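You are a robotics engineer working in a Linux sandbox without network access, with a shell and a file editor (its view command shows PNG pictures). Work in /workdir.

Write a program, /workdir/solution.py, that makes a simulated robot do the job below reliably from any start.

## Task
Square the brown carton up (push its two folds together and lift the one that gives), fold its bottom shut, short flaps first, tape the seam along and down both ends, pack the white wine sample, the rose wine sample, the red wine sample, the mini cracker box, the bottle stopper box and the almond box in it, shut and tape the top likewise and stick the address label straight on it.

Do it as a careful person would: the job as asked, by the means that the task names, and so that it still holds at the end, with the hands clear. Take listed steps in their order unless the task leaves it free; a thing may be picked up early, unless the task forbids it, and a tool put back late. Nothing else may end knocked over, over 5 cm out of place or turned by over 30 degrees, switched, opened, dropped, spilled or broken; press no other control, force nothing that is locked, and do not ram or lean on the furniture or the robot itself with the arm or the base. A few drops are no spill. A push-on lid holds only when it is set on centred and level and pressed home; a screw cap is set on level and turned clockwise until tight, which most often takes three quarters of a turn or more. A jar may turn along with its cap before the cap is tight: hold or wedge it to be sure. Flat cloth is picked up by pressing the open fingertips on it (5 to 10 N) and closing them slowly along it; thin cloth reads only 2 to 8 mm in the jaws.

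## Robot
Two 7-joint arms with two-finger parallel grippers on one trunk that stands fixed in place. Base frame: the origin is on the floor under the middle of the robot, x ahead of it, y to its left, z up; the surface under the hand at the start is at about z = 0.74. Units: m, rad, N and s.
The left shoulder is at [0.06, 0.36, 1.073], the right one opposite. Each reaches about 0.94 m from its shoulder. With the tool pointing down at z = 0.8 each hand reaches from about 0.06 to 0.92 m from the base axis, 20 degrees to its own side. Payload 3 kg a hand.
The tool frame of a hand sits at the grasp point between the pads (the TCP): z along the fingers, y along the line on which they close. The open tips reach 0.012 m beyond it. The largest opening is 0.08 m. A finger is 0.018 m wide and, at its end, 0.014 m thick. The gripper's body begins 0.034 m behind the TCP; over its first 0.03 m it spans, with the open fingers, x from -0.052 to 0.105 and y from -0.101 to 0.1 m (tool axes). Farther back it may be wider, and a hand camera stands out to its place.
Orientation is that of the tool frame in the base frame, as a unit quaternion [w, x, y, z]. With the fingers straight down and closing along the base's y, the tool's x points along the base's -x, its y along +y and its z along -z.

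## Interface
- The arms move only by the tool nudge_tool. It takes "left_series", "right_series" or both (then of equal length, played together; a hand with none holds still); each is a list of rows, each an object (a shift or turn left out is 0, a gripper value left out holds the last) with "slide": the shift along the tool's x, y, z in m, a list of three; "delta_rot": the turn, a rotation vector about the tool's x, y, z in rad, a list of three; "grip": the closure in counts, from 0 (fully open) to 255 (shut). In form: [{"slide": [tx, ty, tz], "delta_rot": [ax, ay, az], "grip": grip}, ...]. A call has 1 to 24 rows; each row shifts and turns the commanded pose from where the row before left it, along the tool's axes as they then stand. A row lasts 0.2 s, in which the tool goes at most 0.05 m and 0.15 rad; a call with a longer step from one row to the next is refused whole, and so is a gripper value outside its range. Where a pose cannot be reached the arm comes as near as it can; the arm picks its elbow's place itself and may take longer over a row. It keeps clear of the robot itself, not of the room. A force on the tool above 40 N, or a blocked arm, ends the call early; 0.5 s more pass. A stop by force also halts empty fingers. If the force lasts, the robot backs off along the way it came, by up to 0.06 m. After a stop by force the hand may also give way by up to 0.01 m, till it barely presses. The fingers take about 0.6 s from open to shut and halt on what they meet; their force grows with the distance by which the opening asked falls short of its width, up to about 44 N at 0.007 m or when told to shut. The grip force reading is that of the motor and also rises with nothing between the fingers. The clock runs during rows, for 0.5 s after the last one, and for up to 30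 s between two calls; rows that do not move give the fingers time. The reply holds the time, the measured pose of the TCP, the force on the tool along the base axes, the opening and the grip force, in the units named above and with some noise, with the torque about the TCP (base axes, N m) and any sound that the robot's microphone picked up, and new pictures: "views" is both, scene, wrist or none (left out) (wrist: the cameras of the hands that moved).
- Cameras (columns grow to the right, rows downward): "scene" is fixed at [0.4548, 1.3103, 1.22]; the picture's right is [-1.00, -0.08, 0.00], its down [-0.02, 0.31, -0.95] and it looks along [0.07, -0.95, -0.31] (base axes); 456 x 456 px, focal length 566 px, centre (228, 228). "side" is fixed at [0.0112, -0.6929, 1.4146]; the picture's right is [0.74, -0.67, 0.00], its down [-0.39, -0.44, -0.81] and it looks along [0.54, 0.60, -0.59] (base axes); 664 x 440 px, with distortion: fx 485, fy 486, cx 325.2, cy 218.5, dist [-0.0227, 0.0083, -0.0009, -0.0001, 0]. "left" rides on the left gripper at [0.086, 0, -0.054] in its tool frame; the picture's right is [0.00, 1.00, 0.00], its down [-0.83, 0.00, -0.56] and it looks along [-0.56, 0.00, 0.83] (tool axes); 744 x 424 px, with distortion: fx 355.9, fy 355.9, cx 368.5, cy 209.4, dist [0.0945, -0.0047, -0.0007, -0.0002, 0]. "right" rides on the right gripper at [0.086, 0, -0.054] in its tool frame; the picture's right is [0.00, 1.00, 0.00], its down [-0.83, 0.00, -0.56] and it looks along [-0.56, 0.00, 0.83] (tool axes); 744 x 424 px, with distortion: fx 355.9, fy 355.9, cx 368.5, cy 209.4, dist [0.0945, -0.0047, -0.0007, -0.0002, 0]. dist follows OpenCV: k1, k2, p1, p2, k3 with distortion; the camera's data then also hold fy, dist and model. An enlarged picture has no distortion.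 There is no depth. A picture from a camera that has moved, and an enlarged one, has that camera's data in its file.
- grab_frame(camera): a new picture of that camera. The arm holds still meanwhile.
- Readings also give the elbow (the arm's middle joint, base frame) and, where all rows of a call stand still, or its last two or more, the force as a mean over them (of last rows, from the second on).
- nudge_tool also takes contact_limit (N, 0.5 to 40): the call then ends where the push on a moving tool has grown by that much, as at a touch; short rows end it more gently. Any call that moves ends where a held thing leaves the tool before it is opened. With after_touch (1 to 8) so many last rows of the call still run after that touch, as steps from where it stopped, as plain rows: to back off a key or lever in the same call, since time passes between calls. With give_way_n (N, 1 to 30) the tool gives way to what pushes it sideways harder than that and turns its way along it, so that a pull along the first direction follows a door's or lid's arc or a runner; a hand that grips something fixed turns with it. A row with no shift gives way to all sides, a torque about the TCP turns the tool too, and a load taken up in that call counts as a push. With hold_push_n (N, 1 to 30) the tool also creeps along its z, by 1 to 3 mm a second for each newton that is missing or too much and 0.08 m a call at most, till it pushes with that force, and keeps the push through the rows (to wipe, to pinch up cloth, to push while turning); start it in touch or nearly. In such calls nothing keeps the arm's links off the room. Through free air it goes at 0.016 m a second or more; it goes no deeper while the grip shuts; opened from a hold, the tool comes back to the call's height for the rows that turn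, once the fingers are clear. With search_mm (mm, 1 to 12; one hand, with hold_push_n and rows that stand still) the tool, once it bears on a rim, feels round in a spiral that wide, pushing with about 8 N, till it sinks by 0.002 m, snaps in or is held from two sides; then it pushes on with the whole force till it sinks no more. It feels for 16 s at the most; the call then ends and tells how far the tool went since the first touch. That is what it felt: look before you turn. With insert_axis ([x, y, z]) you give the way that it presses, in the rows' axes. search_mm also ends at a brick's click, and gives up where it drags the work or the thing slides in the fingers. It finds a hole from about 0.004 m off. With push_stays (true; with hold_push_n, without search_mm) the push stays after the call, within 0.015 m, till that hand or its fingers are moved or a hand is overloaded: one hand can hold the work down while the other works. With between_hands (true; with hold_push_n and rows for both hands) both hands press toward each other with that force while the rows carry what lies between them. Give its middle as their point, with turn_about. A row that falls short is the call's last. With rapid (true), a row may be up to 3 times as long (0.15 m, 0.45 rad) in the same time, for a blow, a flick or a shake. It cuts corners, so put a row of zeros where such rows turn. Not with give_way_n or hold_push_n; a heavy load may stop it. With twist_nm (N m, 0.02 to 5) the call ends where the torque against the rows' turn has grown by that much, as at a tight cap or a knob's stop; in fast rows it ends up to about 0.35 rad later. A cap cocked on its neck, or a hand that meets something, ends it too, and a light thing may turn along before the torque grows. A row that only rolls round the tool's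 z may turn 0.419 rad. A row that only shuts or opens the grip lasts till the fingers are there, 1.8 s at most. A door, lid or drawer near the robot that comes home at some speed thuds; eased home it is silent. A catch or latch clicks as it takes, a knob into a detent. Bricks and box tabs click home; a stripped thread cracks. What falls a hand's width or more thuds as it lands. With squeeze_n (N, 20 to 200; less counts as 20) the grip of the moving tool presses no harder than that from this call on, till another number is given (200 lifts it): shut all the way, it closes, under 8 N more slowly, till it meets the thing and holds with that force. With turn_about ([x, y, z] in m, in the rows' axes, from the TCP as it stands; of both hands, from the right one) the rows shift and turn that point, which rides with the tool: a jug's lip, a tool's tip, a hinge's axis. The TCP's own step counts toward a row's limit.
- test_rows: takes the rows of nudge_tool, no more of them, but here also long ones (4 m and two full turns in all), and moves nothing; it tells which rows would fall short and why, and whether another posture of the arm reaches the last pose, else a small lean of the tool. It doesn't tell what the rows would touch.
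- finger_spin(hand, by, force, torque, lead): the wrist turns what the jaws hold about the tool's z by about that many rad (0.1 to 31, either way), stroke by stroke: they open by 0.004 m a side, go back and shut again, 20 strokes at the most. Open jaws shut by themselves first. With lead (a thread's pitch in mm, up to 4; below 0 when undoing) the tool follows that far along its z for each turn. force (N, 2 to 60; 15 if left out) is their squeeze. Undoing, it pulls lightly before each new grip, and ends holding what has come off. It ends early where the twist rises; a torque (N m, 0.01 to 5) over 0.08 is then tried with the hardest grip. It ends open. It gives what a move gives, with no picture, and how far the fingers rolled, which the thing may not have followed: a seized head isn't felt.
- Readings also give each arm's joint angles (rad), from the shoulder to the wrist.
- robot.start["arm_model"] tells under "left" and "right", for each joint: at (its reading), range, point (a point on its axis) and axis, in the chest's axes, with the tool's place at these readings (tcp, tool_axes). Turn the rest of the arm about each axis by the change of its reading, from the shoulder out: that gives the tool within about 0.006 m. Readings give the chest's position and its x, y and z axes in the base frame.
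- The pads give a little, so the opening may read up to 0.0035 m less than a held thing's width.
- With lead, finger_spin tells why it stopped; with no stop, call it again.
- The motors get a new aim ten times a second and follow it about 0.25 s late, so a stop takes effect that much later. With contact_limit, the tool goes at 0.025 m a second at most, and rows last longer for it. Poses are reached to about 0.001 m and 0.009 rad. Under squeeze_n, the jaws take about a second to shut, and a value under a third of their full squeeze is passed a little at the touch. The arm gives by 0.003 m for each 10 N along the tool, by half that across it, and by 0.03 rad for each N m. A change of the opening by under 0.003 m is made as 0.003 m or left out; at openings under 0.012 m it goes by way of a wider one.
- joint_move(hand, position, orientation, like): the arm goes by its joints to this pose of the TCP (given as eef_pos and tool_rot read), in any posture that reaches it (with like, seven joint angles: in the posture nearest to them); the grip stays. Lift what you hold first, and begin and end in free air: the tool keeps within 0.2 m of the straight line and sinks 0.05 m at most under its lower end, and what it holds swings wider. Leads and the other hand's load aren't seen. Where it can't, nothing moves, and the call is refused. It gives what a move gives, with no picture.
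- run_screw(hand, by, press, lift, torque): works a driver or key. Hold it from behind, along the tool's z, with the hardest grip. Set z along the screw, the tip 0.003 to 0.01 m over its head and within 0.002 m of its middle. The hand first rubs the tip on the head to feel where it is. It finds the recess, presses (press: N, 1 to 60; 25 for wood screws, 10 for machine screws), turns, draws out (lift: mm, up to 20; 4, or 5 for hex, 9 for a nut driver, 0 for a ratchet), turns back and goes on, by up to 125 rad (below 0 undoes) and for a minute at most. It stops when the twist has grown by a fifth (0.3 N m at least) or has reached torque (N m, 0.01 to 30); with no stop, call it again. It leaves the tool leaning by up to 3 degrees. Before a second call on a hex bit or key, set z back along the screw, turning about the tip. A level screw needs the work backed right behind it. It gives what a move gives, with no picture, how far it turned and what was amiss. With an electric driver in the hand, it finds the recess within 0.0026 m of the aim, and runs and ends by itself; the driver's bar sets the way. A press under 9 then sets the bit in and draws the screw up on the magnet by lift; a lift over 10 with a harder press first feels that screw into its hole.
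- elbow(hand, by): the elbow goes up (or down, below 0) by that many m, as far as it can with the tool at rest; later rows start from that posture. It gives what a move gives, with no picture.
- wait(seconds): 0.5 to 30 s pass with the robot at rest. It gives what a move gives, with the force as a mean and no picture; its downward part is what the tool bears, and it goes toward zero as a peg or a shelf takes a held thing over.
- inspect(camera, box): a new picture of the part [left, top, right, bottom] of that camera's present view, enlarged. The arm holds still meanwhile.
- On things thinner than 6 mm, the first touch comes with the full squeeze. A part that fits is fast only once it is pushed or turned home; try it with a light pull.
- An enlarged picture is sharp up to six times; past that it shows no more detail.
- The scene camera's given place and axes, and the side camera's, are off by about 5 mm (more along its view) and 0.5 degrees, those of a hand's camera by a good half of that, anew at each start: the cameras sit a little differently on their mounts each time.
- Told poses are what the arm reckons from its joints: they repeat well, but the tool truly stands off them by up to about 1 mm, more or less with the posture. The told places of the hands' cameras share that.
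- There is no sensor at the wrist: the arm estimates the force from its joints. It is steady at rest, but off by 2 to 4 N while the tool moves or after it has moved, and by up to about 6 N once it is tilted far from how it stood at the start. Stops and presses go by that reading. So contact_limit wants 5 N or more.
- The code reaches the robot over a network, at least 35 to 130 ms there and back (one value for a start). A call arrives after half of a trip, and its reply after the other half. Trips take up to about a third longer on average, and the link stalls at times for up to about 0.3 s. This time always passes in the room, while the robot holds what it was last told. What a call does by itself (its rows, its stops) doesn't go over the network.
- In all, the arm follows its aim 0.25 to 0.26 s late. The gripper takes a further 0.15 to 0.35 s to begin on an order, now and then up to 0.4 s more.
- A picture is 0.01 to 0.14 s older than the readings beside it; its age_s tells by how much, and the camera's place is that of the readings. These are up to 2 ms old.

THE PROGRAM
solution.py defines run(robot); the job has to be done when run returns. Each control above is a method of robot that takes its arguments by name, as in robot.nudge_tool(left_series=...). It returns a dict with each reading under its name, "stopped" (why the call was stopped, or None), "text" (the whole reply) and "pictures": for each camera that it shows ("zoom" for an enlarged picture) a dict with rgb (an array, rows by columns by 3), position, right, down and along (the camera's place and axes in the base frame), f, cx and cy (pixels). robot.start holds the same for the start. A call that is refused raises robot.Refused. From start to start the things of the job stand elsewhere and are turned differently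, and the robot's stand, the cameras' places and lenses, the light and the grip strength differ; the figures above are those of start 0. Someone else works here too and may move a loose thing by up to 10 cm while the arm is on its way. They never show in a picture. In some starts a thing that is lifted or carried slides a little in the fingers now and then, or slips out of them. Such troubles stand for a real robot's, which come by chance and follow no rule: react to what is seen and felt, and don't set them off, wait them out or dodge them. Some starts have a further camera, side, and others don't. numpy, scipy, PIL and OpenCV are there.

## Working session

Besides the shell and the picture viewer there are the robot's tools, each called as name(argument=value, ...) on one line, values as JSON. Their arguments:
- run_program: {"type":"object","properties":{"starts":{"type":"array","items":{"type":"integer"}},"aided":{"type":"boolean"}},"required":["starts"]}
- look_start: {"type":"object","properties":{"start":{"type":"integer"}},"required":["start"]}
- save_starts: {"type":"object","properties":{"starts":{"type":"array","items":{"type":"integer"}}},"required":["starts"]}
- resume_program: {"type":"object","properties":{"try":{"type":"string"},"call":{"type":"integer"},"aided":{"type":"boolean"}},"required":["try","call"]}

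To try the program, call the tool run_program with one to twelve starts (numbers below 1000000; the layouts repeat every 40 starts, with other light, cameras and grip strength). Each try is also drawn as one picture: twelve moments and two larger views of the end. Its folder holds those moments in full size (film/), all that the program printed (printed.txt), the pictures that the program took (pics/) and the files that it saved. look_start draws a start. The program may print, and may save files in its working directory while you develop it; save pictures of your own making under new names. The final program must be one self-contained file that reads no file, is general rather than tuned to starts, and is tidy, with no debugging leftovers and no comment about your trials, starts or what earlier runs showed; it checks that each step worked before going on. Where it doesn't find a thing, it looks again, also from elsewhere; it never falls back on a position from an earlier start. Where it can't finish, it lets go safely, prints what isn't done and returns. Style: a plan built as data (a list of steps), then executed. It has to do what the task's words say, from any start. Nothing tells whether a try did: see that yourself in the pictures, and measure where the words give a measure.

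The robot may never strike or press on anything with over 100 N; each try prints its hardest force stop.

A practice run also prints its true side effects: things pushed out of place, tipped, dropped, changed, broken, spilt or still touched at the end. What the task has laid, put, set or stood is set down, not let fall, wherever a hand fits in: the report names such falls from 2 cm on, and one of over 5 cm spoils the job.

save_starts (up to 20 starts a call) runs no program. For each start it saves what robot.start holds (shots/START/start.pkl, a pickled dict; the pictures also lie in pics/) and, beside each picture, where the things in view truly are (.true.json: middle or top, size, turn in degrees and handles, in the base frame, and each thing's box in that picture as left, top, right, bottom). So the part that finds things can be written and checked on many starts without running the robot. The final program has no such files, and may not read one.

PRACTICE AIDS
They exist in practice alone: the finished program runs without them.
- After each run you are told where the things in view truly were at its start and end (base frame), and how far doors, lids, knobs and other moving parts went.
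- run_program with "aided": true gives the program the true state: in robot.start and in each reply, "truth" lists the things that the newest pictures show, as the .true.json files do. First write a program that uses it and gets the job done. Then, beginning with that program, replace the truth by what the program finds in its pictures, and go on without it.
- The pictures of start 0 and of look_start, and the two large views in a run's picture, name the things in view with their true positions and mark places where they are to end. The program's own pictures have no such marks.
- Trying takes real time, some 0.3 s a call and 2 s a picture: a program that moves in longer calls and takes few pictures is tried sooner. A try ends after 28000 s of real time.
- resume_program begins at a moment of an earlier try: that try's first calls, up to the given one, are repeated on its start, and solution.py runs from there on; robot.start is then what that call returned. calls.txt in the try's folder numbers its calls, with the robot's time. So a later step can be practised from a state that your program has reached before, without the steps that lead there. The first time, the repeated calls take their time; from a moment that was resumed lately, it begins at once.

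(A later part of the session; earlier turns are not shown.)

```bash
cd /workdir && ls && wc -l src/*.py && sh tools/sum.sh 082 43 1 8 6
```

```text
data
dev
pics
runs
shots
solution.py
src
start0
tools
view
   121 src/a_geometry.py
    85 src/b_arm.py
   156 src/c_rig.py
   248 src/d_things.py
   189 src/e_views.py
   294 src/f_eyes.py
   210 src/g_carry.py
   183 src/h_square.py
   105 src/i_flaps.py
   227 src/j_tape.py
   145 src/k_pack.py
   113 src/l_label.py
   125 src/m_layout.py
   113 src/x_plan.py
    10 src/y_run.py
   116 src/z_dev.py
  2440 total
=== 1 
  !64 (left hand): the held thing left the tool @make_room,clear_items,put_at,carry 
  !176 (left hand): the held thing left the tool @make_room,clear_items,put_at,carry NOTE flaps 0.2 0.2 SLID h-3.0 
  !589 (right hand): the held thing left the tool @tape_seam,put_at,carry 
  !648 (right hand): the held thing left the tool @tape_seam,draw_tape,carry 
  !738 (right hand): the held thing left the tool @tape_seam,draw_tape,carry SLID h-3.0 
  !836 the tape has a gap @tape_seam SLID h-4.5 
  !943 the tape has a gap @tape_seam h-11.3 SLID h-3.0 
  !1049 the tape has a gap @tape_seam SLID h-6.3 
=== 43 NOTE flaps 0.2 0.2 snap L5 L4 NOTE wall 20 w0.9 snap Tok/.......#####... Tok/............... 
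  !368 the tape has a gap @tape_seam Tok/.......#####... Tok/............... L4 L3 snap NOTE wall 20 w0.9 snap Tok/ok##... Tok/.......####.... 
  !505 the tape has a gap @tape_seam Tok/ok##... Tok/.......####.... h-11.0 SLID h-4.5 Tok/ok##... Tok/.......####.... 
  !608 the tape has a gap @tape_seam Tok/ok##... Tok/.......####.... h-11.3 SLID h-3.0 Tok/ok#.... Tok/.......####.... 
  !710 the tape has a gap @tape_seam Tok/ok##... Tok/.......####.... L4 L4 NOTE wall 19 w0.9 snap 
  !816 (right hand): the held thing left the tool @tape_seam,put_at,carry SUPPRESSED the tape gun is not to be seen clear_hands locate Tok/ok##... Tok/.......####.... 
  !988 the tape gun does not lie ready @tape_seam,draw_tape Tok/ok##... Tok/.......####.... drag SLID h-25.8 
  !1116 (right hand): the held thing left the tool @tape_seam,put_at,carry Tok/ok#.... Tok/.......####.... L3 L3 snap NOTE wall 19 w0.9 snap Tok/ok##... Tok/###....####.... 
  !1303 the tape has a gap @tape_seam Tok/ok##... Tok/###....####.... snap L3 L7 NOTE wall 24 w0.9 snap h-26.8 Tok/ok##... Tok/###....####.... 
=== 6 
  !200 (right hand): the force on the tool passed its limit at 43 N  @square_up,raise_fold 
  !329 the carton does not stay open @square_up NOTE flaps 0.3 0.2 L5 L4 NOTE wall 5 w0.0 snap Tok/ok##... Tok/ok##... 
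  !932 (left hand): the held thing left the tool @pack,put_in,carry IN whi 95,-23,25 y0 t0 | ros -99,-22,25 y0 t0 | red 59,-22,25 y0 t0 | min -60,-23,24 y0 t0 | bot 1,-27,20 y0 t0 | alm 0,-22,51 y0 t0 NOTE flaps 0.1 0.1 h-29.8 SLID h-29.8 
  !1143 the tape has a gap @tape_seam L3 L4 NOTE wall 6 w0.0 snap Tok/ok##### Tok/ok##### LABEL [ 2. -40. 2.] yaw 0.9 tilt 0 DONE
=== 8 
  !53 the left hand fell short by 0.255 m and 0.79 rad @make_room,clear_items,put_at,carry SUPPRESSED stopped in row 5 (left hand): the held thing left NOTE flaps 0.2 0.2 snap L13 L12 L11 L9 L9 L4 NOTE wall 20 w0.9 snap Tok/.......####.... Tok/ok##... 
  !483 the tape has a gap @tape_seam Tok/.......####.... Tok/ok##... L4 L3 NOTE wall 16 w0.9 snap Tok/ok#.... Tok/ok##... 
  !739 (left hand): the arm was blocked (arm near the robot's body) @pack,take 
  !806 (left hand): the arm was blocked (arm near the robot's body) @pack,take GAVE UP
```

```bash
cd /workdir && cat src/j_tape.py
```

```text
# ---------------------------------------------------------------- taping
# The right hand holds the gun upright from the side and draws it from the far end toward the robot.

WALL, DOWN = CORNER + ROLLER_RADIUS, 0.046
NOSE = IN_HAND @ (ROLLER - GRIP)
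LEAVING = (-WALL - 0.025, -DOWN, 38), (-WALL - 0.035, -0.035, 35, 0.15)
GUN_BALLS = np.array([(*IN_HAND @ (vec(x, y, 0.029) - GRIP), radius) for x, y, radius in
                      ((0.036, 0.009, 0.058), (0.125, -0.036, 0.036), (-0.14, -0.018, 0.02))])
HANGING_BALLS = np.array([(0, 0, 0.17, 0.07), (0, 0, 0.26, 0.05)])


def roller_pose(box, along, up, lean, aside=0.0):
    """The hand's pose with the roller's middle at a place of the box, the handle leaning toward the robot."""
    rotation = aimed(box.across, UP * cos(lean) - box.along * sin(lean))
    return box.at(along, -aside, up) - rotation @ NOSE, rotation


def ready_pose(box):
    """The gun upright beside the box, its roller low over the table."""
    return roller_pose(box, 0, TABLE + 0.08 - box.middle[2], 20, 0.16)


def coming_way(box):
    """The gun's way, low over the table, from beside the box to behind its far end."""
    low = min(-0.035, TABLE + 0.1 - box.middle[2])
    return [ready_pose(box), *(roller_pose(box, WALL + 0.025, low, 0, aside) for aside in (0.15, 0.015))]


def taping_stage(box):
    stops = (WALL, -DOWN, -5), (WALL, 0.002, -5), (0.03, 0.01, 8), (-CORNER, 0.01, 48), (-WALL, -DOWN, 55), *LEAVING
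    way = coming_way(box) + [roller_pose(box, *stop) for stop in stops]
    return Stage([(RIGHT, 0.022, way + way[:1])], [carried(GUN_BALLS, *way[1:])])


def taping_stretch(box):
    """How far the right wrist is from its shoulder when the gun is behind the box."""
    p, rotation = roller_pose(box, WALL + 0.018, -DOWN, -5)
    return stretch(RIGHT, p - 0.207 * rotation[:, 2])


def gun_fits(job, gun, gap):
    """Whether the gun has room to lie at a place. Its handle may overhang the table."""
    body = gun.outer(grid((-0.04, 0.15), (-0.06, 0.06), 0))
    return covered(body, job.eyes.places["table"], -gap).all() and room(place_balls(gun), job.eyes.others(GUN)) > gap


def turning_way(gun, hold, flat):
    """Three ways: they lift an upturned gun till it hangs, spin it and take it along, and lay it on its underside."""
    def arc(foot, advance, angle):
        return foot + (1 - cos(angle)) * advance + (TABLE + 0.31 - foot[2]) * sin(angle) * UP

    p, rotation = hold.pose(gun)
    last = flat.outer(gun.shape.grip * (1, -1, 1)) + 0.003 * UP, aimed(-UP, -hold.end * flat.along)
    laying = [(arc(last[0], 0.2 * flat.along, a), turn(flat.across, -0.42 * a) @ last[1]) for a in range(90, -1, -10)]
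    advance = np.clip((laying[0][0] - p) @ gun.along, 0.1, 0.2) * gun.along
    lifting = [(arc(p, advance, a), rotation) for a in range(0, 91, 15)]
    tops = np.linspace(lifting[-1][0], laying[0][0], 4)
    return lifting, [(top, pose[1]) for top, pose in zip(tops, hold.onward(gun, last))], laying


def turning_ways(job, gun):
    """Holds, places and ways for turning an upturned gun over, the nearest places first."""
    others = job.eyes.others(GUN)
    holds = [hold for hold in PLAIN_HOLDS if hold.suits(job.rig, gun, others)]
    flats = [Place(gun.at(*p[:2]), gun.yaw + p[2], FLAT_GUN) for p in grid(*[np.linspace(-0.2, 0.2, 11)] * 2, range(0, 360, 30))]
    flats.sort(key=lambda flat: math.dist(flat.at(0.065), gun.at(0.065)) + 0.001 * abs(wrap(flat.yaw)))
    for flat, hold in product(flats, holds):
        if all(0.38 < stretch(hold.hand, flat.at(along)) < 0.76 for along in (-0.135, 0.065)) and gun_fits(job, flat, 0.01):
            lifting, hanging, laying = turning_way(gun, hold, flat)
            way = lifting + hanging + laying
            balls = np.vstack([hand_balls(0.05, *way), carried(HANGING_BALLS, *hanging[1:])])
            if abs(hold.twist(way[-1])) < 150 and room(balls, others) > 0.001 and job.rig.comfort(hold.hand, way) > 0.1:
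                yield hold, flat, way


def turn_gun(job):
    """Turns an upturned gun over by the handle's end, which pivots between the pads. Tells whether there was room."""
    rig = job.rig
    for hold, flat, way in turning_ways(job, job.eyes.places[GUN]):
        log('    NOTE turn', hold.hand, flat.middle[:2], '%.0f' % flat.yaw)  # dev
        if take(job, GUN, [hold], way[-1]):
            rig.move(hold.hand, *way[1:], pace=0.012, swing=0.1, pressing=True)
            job.eyes.places[GUN], job.held = flat, None
            rig.grip({hold.hand: OPEN})
            rig.shift(hold.hand, -0.06 * way[-1][1][:, 2], pace=0.005)
            job.eyes.locate(GUN)
        return True
    return False


def gun_suits(job, gun, *more):
    """Whether the right hand can take the gun from a place to the box, among the things on the table and some more."""
    return GUN_HOLD.suits(job.rig, gun, [*job.eyes.others(GUN), *more], ready_pose(job.spot))


def put_gun_away(job, coming):
    """Sees to it that the gun lies flat where it is easy to take, and out of the way of a coming stage."""
    busy = busy_room(coming(job))
    for _ in range(9):
        gun = job.eyes.places[GUN]
        if gun.shape is FLAT_GUN and room(busy, [gun]) > 0.002 and gun_suits(job, gun, job.spot):
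            return
        if not (gun.shape is FLAT_GUN and move_thing(job, GUN, busy) or gun.shape is UPTURNED_GUN and turn_gun(job)
                or drag_thing(job, GUN)):
            break
    raise Trouble("the tape gun cannot be got at")


def press_flaps_shut(rig, box):
    shut = box.at(-0.02, 0, TIP - 0.004), aimed(-UP, -box.along)
    rig.grip({LEFT: OPEN})
    rig.swing(LEFT, moved(shut, 0.13 * UP + 0.12 * box.across), moved(shut, 0.1 * UP), shut)
    rig.move(LEFT, moved(shut, 0.1 * UP), moved(shut, 0.05 * UP))
    rig.move(LEFT, shut, pace=0.005, pressing=True)


def steady_box(rig, box):
    """Takes the left hand off the seam, and has it hold the box by its left flap."""
    rotation = leaning(box.across, 40, box.across)
    steady = box.at(-0.02, 0.055, 0.003) - TIP * rotation[:, 2], rotation
    rig.shift(LEFT, 0.04 * UP, pace=0.01)
    rig.shift(LEFT, 0.03 * UP + 0.05 * box.across - 0.03 * box.along)
    rig.move(LEFT, moved(steady, 0.04 * UP + 0.02 * box.across - 0.03 * box.along), moved(steady, 0.015 * UP))
    rig.move(LEFT, steady, pace=0.002, pressing=True)


def gun_shift(job):
    """How far the gun has slid and tipped in the hand, beyond what may be an error of the picture."""
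    change = job.eyes.handle() - job.gripped
    slid, tipped = change - np.clip(change, (-0.002, -1.5), (0.002, 1.5))
    job.held = GUN, replace(GUN_HOLD, offset=-0.045 * (slid < -0.009))  # farther than this the camera cannot follow it
    return slid, tipped


def roller_lag(rig, width):
    """How far the roller is held off from its aim: the arm gives, and the handle prises the fingers wider apart."""
    now, sent = (p + rotation @ NOSE for p, rotation in (rig.pose(RIGHT), rig.aim[RIGHT]))
    return math.dist(now, sent) + 8 * max(0, rig.width(RIGHT) - width - 0.0003)


def roll_tape(job, slid, tipped):
    """Rolls the tape up the far end, along the seam and down the near end, and cuts it there."""
    rig, box, width = job.rig, replace(job.box), job.rig.width(RIGHT)

    def at(along, up, lean):
        p, rotation = roller_pose(box, along, up, lean)
        return p - slid * rotation[:, 0], rotation @ turn(ACROSS, -tipped)

    def round_corner(stops, outward):
        """Eases off while the roller is caught, and takes the box to reach that much farther."""
        rig.move(RIGHT, *(at(*stop) for stop in stops), pace=0.004, pressing=True)
        for _ in range(5):
            log('    lag %.1f' % (1000 * roller_lag(rig, width)))  # dev
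            if roller_lag(rig, width) < 0.009:
                return
            box.middle = box.middle + outward
            rig.move(RIGHT, at(*stops[-1]), pressing=True)

    rig.move(RIGHT, *(at(WALL + gap, -DOWN, -5) for gap in (0.018, 0.01, 0.004, 0, -0.004, -0.007)), pace=0.028, pressing=True)
    round_corner([(WALL - 0.0045, -0.04, -5), (WALL - 0.0045, -0.01, -5),
                  *((CORNER + 0.008 * cos(a), 0.002 + 0.01 * sin(a), min(7, a / 5)) for a in range(0, 91, 15)),
                  (0.108, 0.011, 4)], 0.0015 * UP)
    rig.move(RIGHT, at(0.095, 0.0105, 0), pace=0.004, pressing=True)
    steady_box(rig, job.box)
    slid, _ = gun_shift(job)
    rig.move(RIGHT, *(at(s, 0.01, np.interp(s, [-CORNER, 0.03, 0.095], [48, 8, 0])) for s in span(0.095, -CORNER, 0.01)),
             pace=0.02, pressing=True)
    slid, _ = gun_shift(job)
    round_corner([*((-CORNER - 0.013 * sin(a), 0.002 + 0.009 * cos(a), 48 + a / 13) for a in span(0, 90, 15)),
                  (-WALL + 0.003, -0.006, 55)], -0.003 * box.along)
    weak = np.interp(rig.squeeze(RIGHT), [21, 33], [1, 0])  # a weak grip keeps giving way, so the hand keeps following
    press, lean = 0.0075 + 0.0105 * weak, 55 + 5 * weak
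    rig.move(RIGHT, *(at(-WALL + 0.007, up, 55) for up in (-0.004, -0.003)), at(-WALL + press, -DOWN, lean),
             pace=0.004, pressing=True)
    log('    NOTE wall %.0f w%.1f' % (1000 * roller_lag(rig, width), weak))  # dev
    job.rolled = True
    for first, last in ((lean, 37), (37, 31)):
        rig.move(RIGHT, *(at(-WALL + np.interp(a, [43, lean], [0.003, press]), -DOWN, a) for a in span(first, last, 2)),
                 pace=0.008, pressing=True)
        if "snap" in rig.reading["text"]:
            break
    rig.move(RIGHT, at(-WALL - 0.008, -DOWN, 37), *(roller_pose(box, *stop) for stop in LEAVING),
             *low_way(job, [roller_pose(box, *LEAVING[1]), ready_pose(job.box)])[::2], pace=0.028)


def draw_tape(job):
    """Takes the gun to the box and uses it, unless it has slid in the hand. It ends upright beside the box."""
    rig, eyes, box = job.rig, job.eyes, job.box
    if not take(job, GUN, [GUN_HOLD], ready_pose(box)):
        raise Trouble("the tape gun does not lie ready")
    end, tipped = eyes.handle()
    job.gripped = end if abs(end + 0.016) < 0.005 else -0.016, np.clip(tipped, -3, 3)
    press_flaps_shut(rig, box)
    carry(job, *GUN_HOLD.onward(eyes.places[GUN], ready_pose(box)))
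    way = [rig.aim[RIGHT], *coming_way(box)[1:]]
    rig.call("elbow", hand=RIGHT, by=1.29 - rig.reading["right_elbow"][2])  # under a lower elbow the wrist flips
    rig.move(RIGHT, *way, pace=0.028)
    slid, tipped = gun_shift(job)
    if abs(slid) < 0.004 and abs(tipped) < 6:
        roll_tape(job, slid, tipped)
    else:
        print("The tape gun has slid in the hand, and is taken anew.")
        log('    SLID')  # dev
        rig.move(RIGHT, *(moved(pose, 0.02 * UP) for pose in way[::-1]), pace=0.028)
    gun_shift(job)


def is_taped(job):
    job.eyes.box(HANDS, CREASED, SHUT)
    return job.rolled and job.eyes.tape()


def tape_seam(job, coming):
    """Tapes the box's upper seam, and lays the gun clear of a coming stage."""
    if is_taped(job):
        return
    put_gun_away(job, lambda job: taping_stage(job.box))
    centre_box(job)
    draw_tape(job)
    put_at(job, gun_parking(job, busy_room(coming(job))) or job.eyes.places[GUN])
    job.rig.shift(LEFT, 0.02 * UP + 0.01 * job.box.across, 0.12 * UP + 0.15 * job.box.across)
    job.rig.move(LEFT, watch_pose(LEFT, job.box))
    if not is_taped(job):
        raise Trouble("the tape has a gap")
    tape_pictures(job.box)  # dev
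```

```bash
cd /workdir && cat src/c_rig.py src/g_carry.py
```

```text
# ---------------------------------------------------------------- moving the robot

TIP = 0.012
OPEN = 0.08
FREE = 1.06
REST = {hand: (vec(0.42, 0.46 * SIDE[hand], 1.14), aimed(-UP, -AHEAD)) for hand in HANDS}


def rising(hand, pose, z):
    """Two poses that lead up to a height: straight up, and then a little nearer if the arm is far out."""
    nearer = unit(at_height(SHOULDER[hand] - pose[0], 0)) * np.interp(stretch(hand, pose[0]), [0.7, 0.78], [0, 0.05])
    return [moved(pose, 0.56 * (z - pose[0][2]) * UP), moved(pose, (z - pose[0][2]) * UP + nearer)]


class Rig:
    """The robot's controls, with poses in the base frame."""

    def __init__(self, robot):
        self.robot = robot
        self.reading = robot.start
        self.arms = {hand: Arm(robot.start, hand) for hand in HANDS}
        self.aim = {hand: self.pose(hand) for hand in HANDS}

    def pose(self, hand):
        w, x, y, z = self.reading[hand + "_tool_rot"]
        return np.array(self.reading[hand + "_eef_pos"]), Rotation.from_quat([x, y, z, w]).as_matrix()

    def force(self, hand):
        return np.array(self.reading[hand + "_contact_force"])

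    def width(self, hand):
        return self.reading[hand + "_grip_width"]

    def squeeze(self, hand):
        return self.reading[hand + "_gripper_force"]

    def holds(self, hand):
        return self.squeeze(hand) > 0.9 and self.width(hand) > 0.012

    def joints(self, hand):
        return np.array(self.reading[hand + "_joint angles"])

    def call(self, control, **arguments):
        self.reading = getattr(self.robot, control)(**arguments)
        if self.reading["stopped"]:
            self.aim = {hand: self.pose(hand) for hand in HANDS}
        return self.reading["stopped"]

    def wait(self, seconds):
        self.call("wait", seconds=seconds)

    def grip(self, openings, squeeze=None):
        """Opens or shuts hands, given as {hand: opening}; a squeeze holds until the next one is given."""
        rows = {hand + "_series": [{"grip": round(255 * (1 - opening / OPEN))}] for hand, opening in openings.items()}
        self.call("nudge_tool", **rows, **({"squeeze_n": squeeze} if squeeze else {}))

    def stations(self, ways, pace, swing):
        """The ways cut into rows, each a {hand: pose}."""
        rows, here = [], {hand: self.aim[hand] for hand in ways}
        for poses in zip(*ways.values()):
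            there = dict(zip(ways, poses))
            steps = [apart(here[hand], there[hand]) for hand in ways]
            count = max(1, *(max(distance / pace, angle / swing) for distance, angle in steps))
            rows += [{hand: between(here[hand], there[hand], share) for hand in ways}
                     for share in span(0, 1, 1 / count)]
            here = there
        return rows

    def follow(self, ways, pace=0.045, swing=0.14, gently=False, pressing=False, touch=None, **options):
        """Takes the hands along {hand: poses} together. With touch (N), tells whether they met something."""
        if touch:
            options["contact_limit"] = touch
        rows = self.stations(ways, pace, swing)
        size = 20 if gently else 24
        for first in range(0, len(rows), size):
            part = rows[first:first + size]
            if gently:
                part = self.eased(part)
            series = {hand + "_series": self.series(hand, [row[hand] for row in part]) for hand in ways}
            stopped = self.call("nudge_tool", **series, **options)
            if stopped and touch and "as much as was asked" in stopped:
                return True
            if stopped:
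                raise Trouble(stopped)
            for hand in ways:
                distance, angle = apart(self.pose(hand), self.aim[hand])
                short = (distance > 0.016 or angle > 0.07 + 0.04 * pressing) and "hold_push_n" not in options
                if short or not (pressing or touch):
                    self.aim[hand] = self.pose(hand)
                if short:
                    raise Trouble(f"the {hand} hand fell short by {distance:.3f} m and {angle:.2f} rad")
        return False

    def eased(self, rows):
        """The rows with the first and the last cut up, for a soft start and stop."""
        def part(a, b, share):
            return {hand: between(a[hand], b[hand], share) for hand in b}

        if len(rows) == 1:
            rows = [part(self.aim, rows[0], 0.5), rows[0]]
        return ([part(self.aim, rows[0], share) for share in (0.15, 0.5)] + rows[:-1]
                + [part(rows[-2], rows[-1], share) for share in (0.5, 0.85)] + rows[-1:])

    def series(self, hand, poses):
        rows = []
        for p, rotation in poses:
            p0, rotation0 = self.aim[hand]
            rows.append({"slide": (rotation0.T @ (p - p0)).tolist(),
                         "delta_rot": to_rotvec(rotation0.T @ rotation).tolist()})
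            self.aim[hand] = p, rotation
        return rows

    def move(self, hand, *poses, **options):
        return self.follow({hand: poses}, **options)

    def shift(self, hand, *shifts, **options):
        """Moves a hand by one shift after another."""
        return self.move(hand, *(moved(self.aim[hand], shift) for shift in np.cumsum(shifts, 0)), **options)

    def rise(self, hand, z):
        """Lifts a hand to a height, if it is lower."""
        if self.aim[hand][0][2] < z - 0.005:
            self.move(hand, *rising(hand, self.aim[hand], z))

    def swing(self, hand, pose, *then):
        """Goes through free air by the joints, into a posture that suits the poses that come next."""
        if not self.swung(hand, [pose, *then]):
            self.swung(hand, [REST[hand]])
            if not self.swung(hand, [pose, *then]):
                self.move(hand, pose)

    def swung(self, hand, way):
        other = self.arms[OTHER[hand]].balls(self.joints(OTHER[hand])[None])[0]
        posture, comfort = self.arms[hand].plan(way, self.joints(hand), other)
        if comfort < 0.15: log('  COMFORT', hand, '%.2f' % comfort)  # dev
        x, y, z, w = Rotation.from_matrix(way[0][1]).as_quat().tolist()
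        try:
            stopped = self.call("joint_move", hand=hand, position=way[0][0].tolist(), orientation=[w, x, y, z],
                                like=posture.tolist())
        except self.robot.Refused:
            log('  REFUSED', hand, way[0][0], sys.exc_info()[1])  # dev
            return False
        self.aim[hand] = self.pose(hand)
        if stopped:
            raise Trouble(stopped)
        return True

    def rest(self, *hands):
        for hand in hands:
            if sum(apart(self.aim[hand], REST[hand])) > 0.03:
                self.rise(hand, FREE)
                self.swing(hand, REST[hand])

    def comfort(self, hand, way):
        return self.arms[hand].plan(way)[1]


# ---------------------------------------------------------------- taking things and setting them down

@dataclass(frozen=True)
class Hold:
    """How a hand takes a thing across its width: at which end the camera is, how far off its grip, how tilted."""
    hand: str
    end: int
    offset: float
    pitch: float = 0
    roll: float = 0
    margin: float = 0.011

    def pose(self, place):
        rotation = turn(place.across, self.pitch) @ turn(place.along, self.roll) @ aimed(-UP, self.end * place.along)
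        deeper = 0.01 * max(abs(sin(self.pitch)), abs(sin(self.roll)))
        return place.outer(place.shape.grip - (self.end * self.offset, 0, deeper)), rotation

    @property
    def level(self):
        """The hold as it is once the pads have rolled the thing square to themselves."""
        return replace(self, roll=0)

    def opening(self, place):
        return place.shape.width + 2 * self.margin

    def way(self, place):
        """Four poses that lead from free air down to the thing."""
        pose = self.pose(place)
        return [*rising(self.hand, pose, FREE)[::-1], moved(pose, 0.05 * UP), pose]

    def twist(self, pose):
        """How far the wrist is wound from the middle of its range."""
        return wrap(bearing(pose[1][:, 0]) - bearing(pose[0] - SHOULDER[self.hand]) - 135 * SIDE[self.hand])

    def onward(self, place, goal):
        """The poses that take the thing on to a goal, if there is one, turning the way round that the wrist can."""
        def wound(pose):
            return bearing(pose[0] - SHOULDER[self.hand]) + self.twist(pose)

        if goal is None:
            return []
        first = moved(self.pose(place), 0.045 * UP)
        if goal[1][2, 2] > -0.3:
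            ahead = turn(UP, np.clip(wrap(place.yaw), -25, 25) - place.yaw) @ first[1]
            return self.onward(place, (first[0], ahead)) + [goal]
        yaw = wound(goal) - wound(first)
        unwound = goal[0], turn(UP, -yaw) @ goal[1]
        return [(p, turn(UP, share * yaw) @ rotation) for share in np.linspace(0, 1, 4)
                for p, rotation in [between(first, unwound, share)]]

    def suits(self, rig, place, others, goal=None):
        balls = hand_balls(self.opening(place), *self.way(place))
        return (abs(self.twist(self.pose(place))) < 150 and (balls[:, 2] - balls[:, 3]).min() > TABLE + 0.003
                and room(balls, [place]) > 0 and room(balls, others) > (0.001 if place.shape in SHAPES[GUN] else 0.003)
                and rig.comfort(self.hand, self.way(place) + self.onward(place, goal)) > 0.1)


GUN_HOLD = Hold(RIGHT, -1, 0, margin=0.014)
PACKING_HOLDS = [Hold(LEFT, end, offset, margin=margin) for margin in (0.011, 0.007) for offset in (0.005, 0.018)
                 for end in (-1, 1)]
MOVING_HOLDS = sorted((Hold(hand, end, offset, pitch, roll, margin) for hand in HANDS for end in (-1, 1)
                       for offset in (0, 0.018, -0.018) for pitch in (0, 15, -15, 30, -30, 45, -45)
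                       for roll in (0, 15, -15, 27, -27) for margin in (0.011, 0.007)),
                      key=lambda hold: abs(hold.pitch) + 2 * abs(hold.roll) + 600 * abs(hold.offset) - 5000 * hold.margin
                      + 200 * (hold.hand == RIGHT))
PLAIN_HOLDS = [Hold(hand, end, 0) for hand in (RIGHT, LEFT) for end in (1, -1)]
GUN_HOLDS = [GUN_HOLD, *sorted((hold for hold in MOVING_HOLDS if not hold.offset), key=lambda hold: hold.hand == LEFT)]


def first_hold(job, name, holds, goal=None):
    place, others = job.eyes.places[name], job.eyes.others(name)
    return next((hold for hold in holds if hold.suits(job.rig, place, others, goal)), None)


def approach(job, hold, place, goal):
    """Brings an open hand over a thing, in a posture from which it can carry the thing to a goal."""
    rig, way = job.rig, hold.way(place)
    if np.linalg.norm(rig.aim[OTHER[hold.hand]][0] - way[0][0]) < 0.4:
        rig.rest(OTHER[hold.hand])
    rig.rise(hold.hand, FREE)
    rig.grip({hold.hand: hold.opening(place)})
    rig.swing(hold.hand, *way, *hold.onward(place, goal))
    rig.move(hold.hand, way[1])


def grip_lightly(rig, hand, width):
    """Closes the jaws in short strokes, each ending a little narrower, till they just bear on a frail thing."""
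    rig.grip({hand: width + 0.006}, squeeze=200)
    for gap in (0.0015, 0, -0.0006, -0.0009):
        rig.grip({hand: width + gap + 0.004})
        rig.grip({hand: width + gap})
        if rig.squeeze(hand) > 1.4:
            return


def take(job, name, holds, goal):
    """Grips a thing with the first of some holds that suits, and tells which; None if it turns out that none does."""
    rig, eyes, shape = job.rig, job.eyes, job.eyes.places[name].shape
    for _ in range(5):
        seen, hold = eyes.places[name], first_hold(job, name, holds, goal)
        if not hold or (name == GUN and seen.shape is not shape):
            return None
        hand = hold.hand
        log('   ', name, *vars(hold).values())  # dev
        approach(job, hold, seen, goal)
        view = eyes.view(hand)
        rig.move(hand, hold.way(seen)[2])
        place = eyes.locate(name, view, eyes.view(hand))
        place.yaw = seen.yaw + wrap(place.yaw - seen.yaw, place.shape.yaws.stop)
        if place.shape is not seen.shape or np.linalg.norm(place.middle - seen.middle) > 0.01 or abs(place.yaw - seen.yaw) > 10:
            continue
        if rig.aim[hand][0][2] > FREE:
            approach(job, hold, place, goal)
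        *_, near, grasp = hold.way(place)
        rig.move(hand, near, moved(grasp, 0.03 * UP), pace=0.01)
        if rig.move(hand, grasp, pace=0.004, touch=8):
            continue
        if name == FRAIL:
            grip_lightly(rig, hand, place.shape.width)
        else:
            rig.grip({hand: 0}, squeeze=200 if shape is FLAT_GUN else 20)
        if name == FRAIL: log('    frail', rig.width(hand), rig.reading[hand + "_gripper_force"])  # dev
        if rig.holds(hand) and abs(rig.width(hand) - place.shape.width) < 0.008:
            job.held = name, hold
            return hold
        rig.grip({hand: hold.opening(place)})
    raise Trouble(f"the {name} was not caught")


def low_way(job, poses):
    """A way for the hand that holds something, lifted just clear of all things, so that its load cannot fall far."""
    name, hold = job.held
    place, others = job.eyes.places[name], job.eyes.others(name)
    p, rotation = hold.pose(place)
    load = np.vstack([HAND_BALLS, finger_balls(place.shape.width), carried(place_balls(place), (-p @ rotation, rotation.T))])
    way, lifts = poses[:1] + in_steps(poses, 0.02, 0.12), []
    for pose in way:
        balls = carried(load, pose)
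        least = max(0, TABLE + 0.045 - (balls[:, 2] - balls[:, 3]).min())
        lifts.append(next(lift for lift in least + np.arange(0, 1, 0.01) if room(balls + (0, 0, lift, 0), others) > 0.012))
    steps = np.abs(np.arange(len(way)) - np.arange(len(way))[:, None])
    return [moved(pose, lift * UP) for pose, lift in zip(way, (lifts - 0.05 * np.maximum(0, steps - 1)).max(1))]


def carry(job, *poses):
    """Takes what a hand holds through some poses, or over them where things are in the way."""
    hand = job.held[1].hand
    job.rig.move(hand, *low_way(job, [job.rig.aim[hand], *poses]), gently=True, pace=0.028)


def put_at(job, place):
    """Carries what a hand holds to a place, lowers it till it is felt to stand, and looks how it has come to lie."""
    rig, name, hold = job.rig, job.held[0], job.held[1].level
    *above, _, pose = hold.way(place)
    carry(job, *hold.onward(place, rig.aim[hold.hand])[::-1])
    rig.move(hold.hand, moved(pose, 0.02 * UP), gently=True)
    rig.move(hold.hand, moved(pose, -0.003 * UP * (name != FRAIL)), pace=0.002, touch=6)
    rig.grip({hold.hand: hold.opening(place)})
    job.eyes.places[name], job.held = place, None
    rig.move(hold.hand, *above[::-1])
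    job.eyes.locate(name, job.eyes.view(hold.hand))


def dragging_ways(job, name):
    """Ways for a hand's fingertips down onto a thing and on toward free room, the best first, each with its hand."""
    place, others = job.eyes.places[name], job.eyes.others(name)
    top, underside = place.outer(place.shape.top + TIP * UP), place.shape.underside
    haven = vec(0.55, job.gun_home.middle[1] if name == GUN else 0.45, TABLE)
    directions = [heading(place.yaw + angle) for angle in range(0, 360, 45)]
    shifts = [0.1 * way for way in directions[2::4]] if underside else [r * way for r in (0.1, 0.05) for way in directions]
    hands = sorted(HANDS, key=lambda hand: SIDE[hand] * (job.box.middle - top)[1])

    def merit(shift):
        stops = [replace(place, middle=place.middle + share * shift) for share in (0.3, 0.6, 0.9)]
        gaps = [room(place_balls(stop), others) for stop in stops]
        handy = place.shape.width and not underside and any(hold.suits(job.rig, stops[-1], others) for hold in PLAIN_HOLDS)
        tried = sum(math.dist(top + shift, point) < 0.025 for point in job.dragged)
        return (gaps[-1] + 3 * np.minimum(gaps, 0).sum() - 0.6 * math.dist(top + shift, haven) + 0.08 * handy - 0.04 * tried
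                + 0.4 * underside * shift @ place.across)

    for shift in sorted(shifts, key=merit, reverse=True)[:5]:
        for hand, lean, toward, camera in product(hands, (0, 20, 35, 45), directions, directions):
            first = top, leaning(toward, lean, camera)
            if (lean or toward is directions[0]) and stretch(hand, top - 0.207 * first[1][:, 2]) < 0.82:
                poses = [*rising(hand, first, FREE)[::-1], moved(first, 0.09 * UP), first, moved(first, shift)]
                if (covered(poses[-1][0], job.eyes.places["table"], -0.05) and room(carried(HAND_BALLS, first), [place]) > 0
                        and room(hand_balls(0, *in_steps(poses, 0.04, 1)), others) > -0.008 and job.rig.comfort(hand, poses) > 0.1):
                    yield hand, poses


def drag_thing(job, name):
    """Draws a thing that no hand can take toward free room. Tells whether there was a way to try that."""
    rig = job.rig
    for hand, poses in dragging_ways(job, name):
        _, over, near, first, last = poses
        log('    drag', name, hand, first[0], last[0], first[1][:, 2])  # dev
        job.dragged += first[0], last[0]
        rig.rest(OTHER[hand])
        rig.rise(hand, FREE)
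        rig.grip({hand: 0})
        rig.swing(hand, *poses)
        rig.move(hand, over, near, pace=0.02)
        if rig.move(hand, (at_height(first[0], TABLE + 0.022), first[1]), pace=0.002, touch=6):
            rig.shift(hand, last[0] - first[0], pace=0.005, hold_push_n=-7 * first[1][2, 2])
        rig.shift(hand, -0.03 * first[1][:, 2])
        job.eyes.locate(name)
        return True
    return False
```

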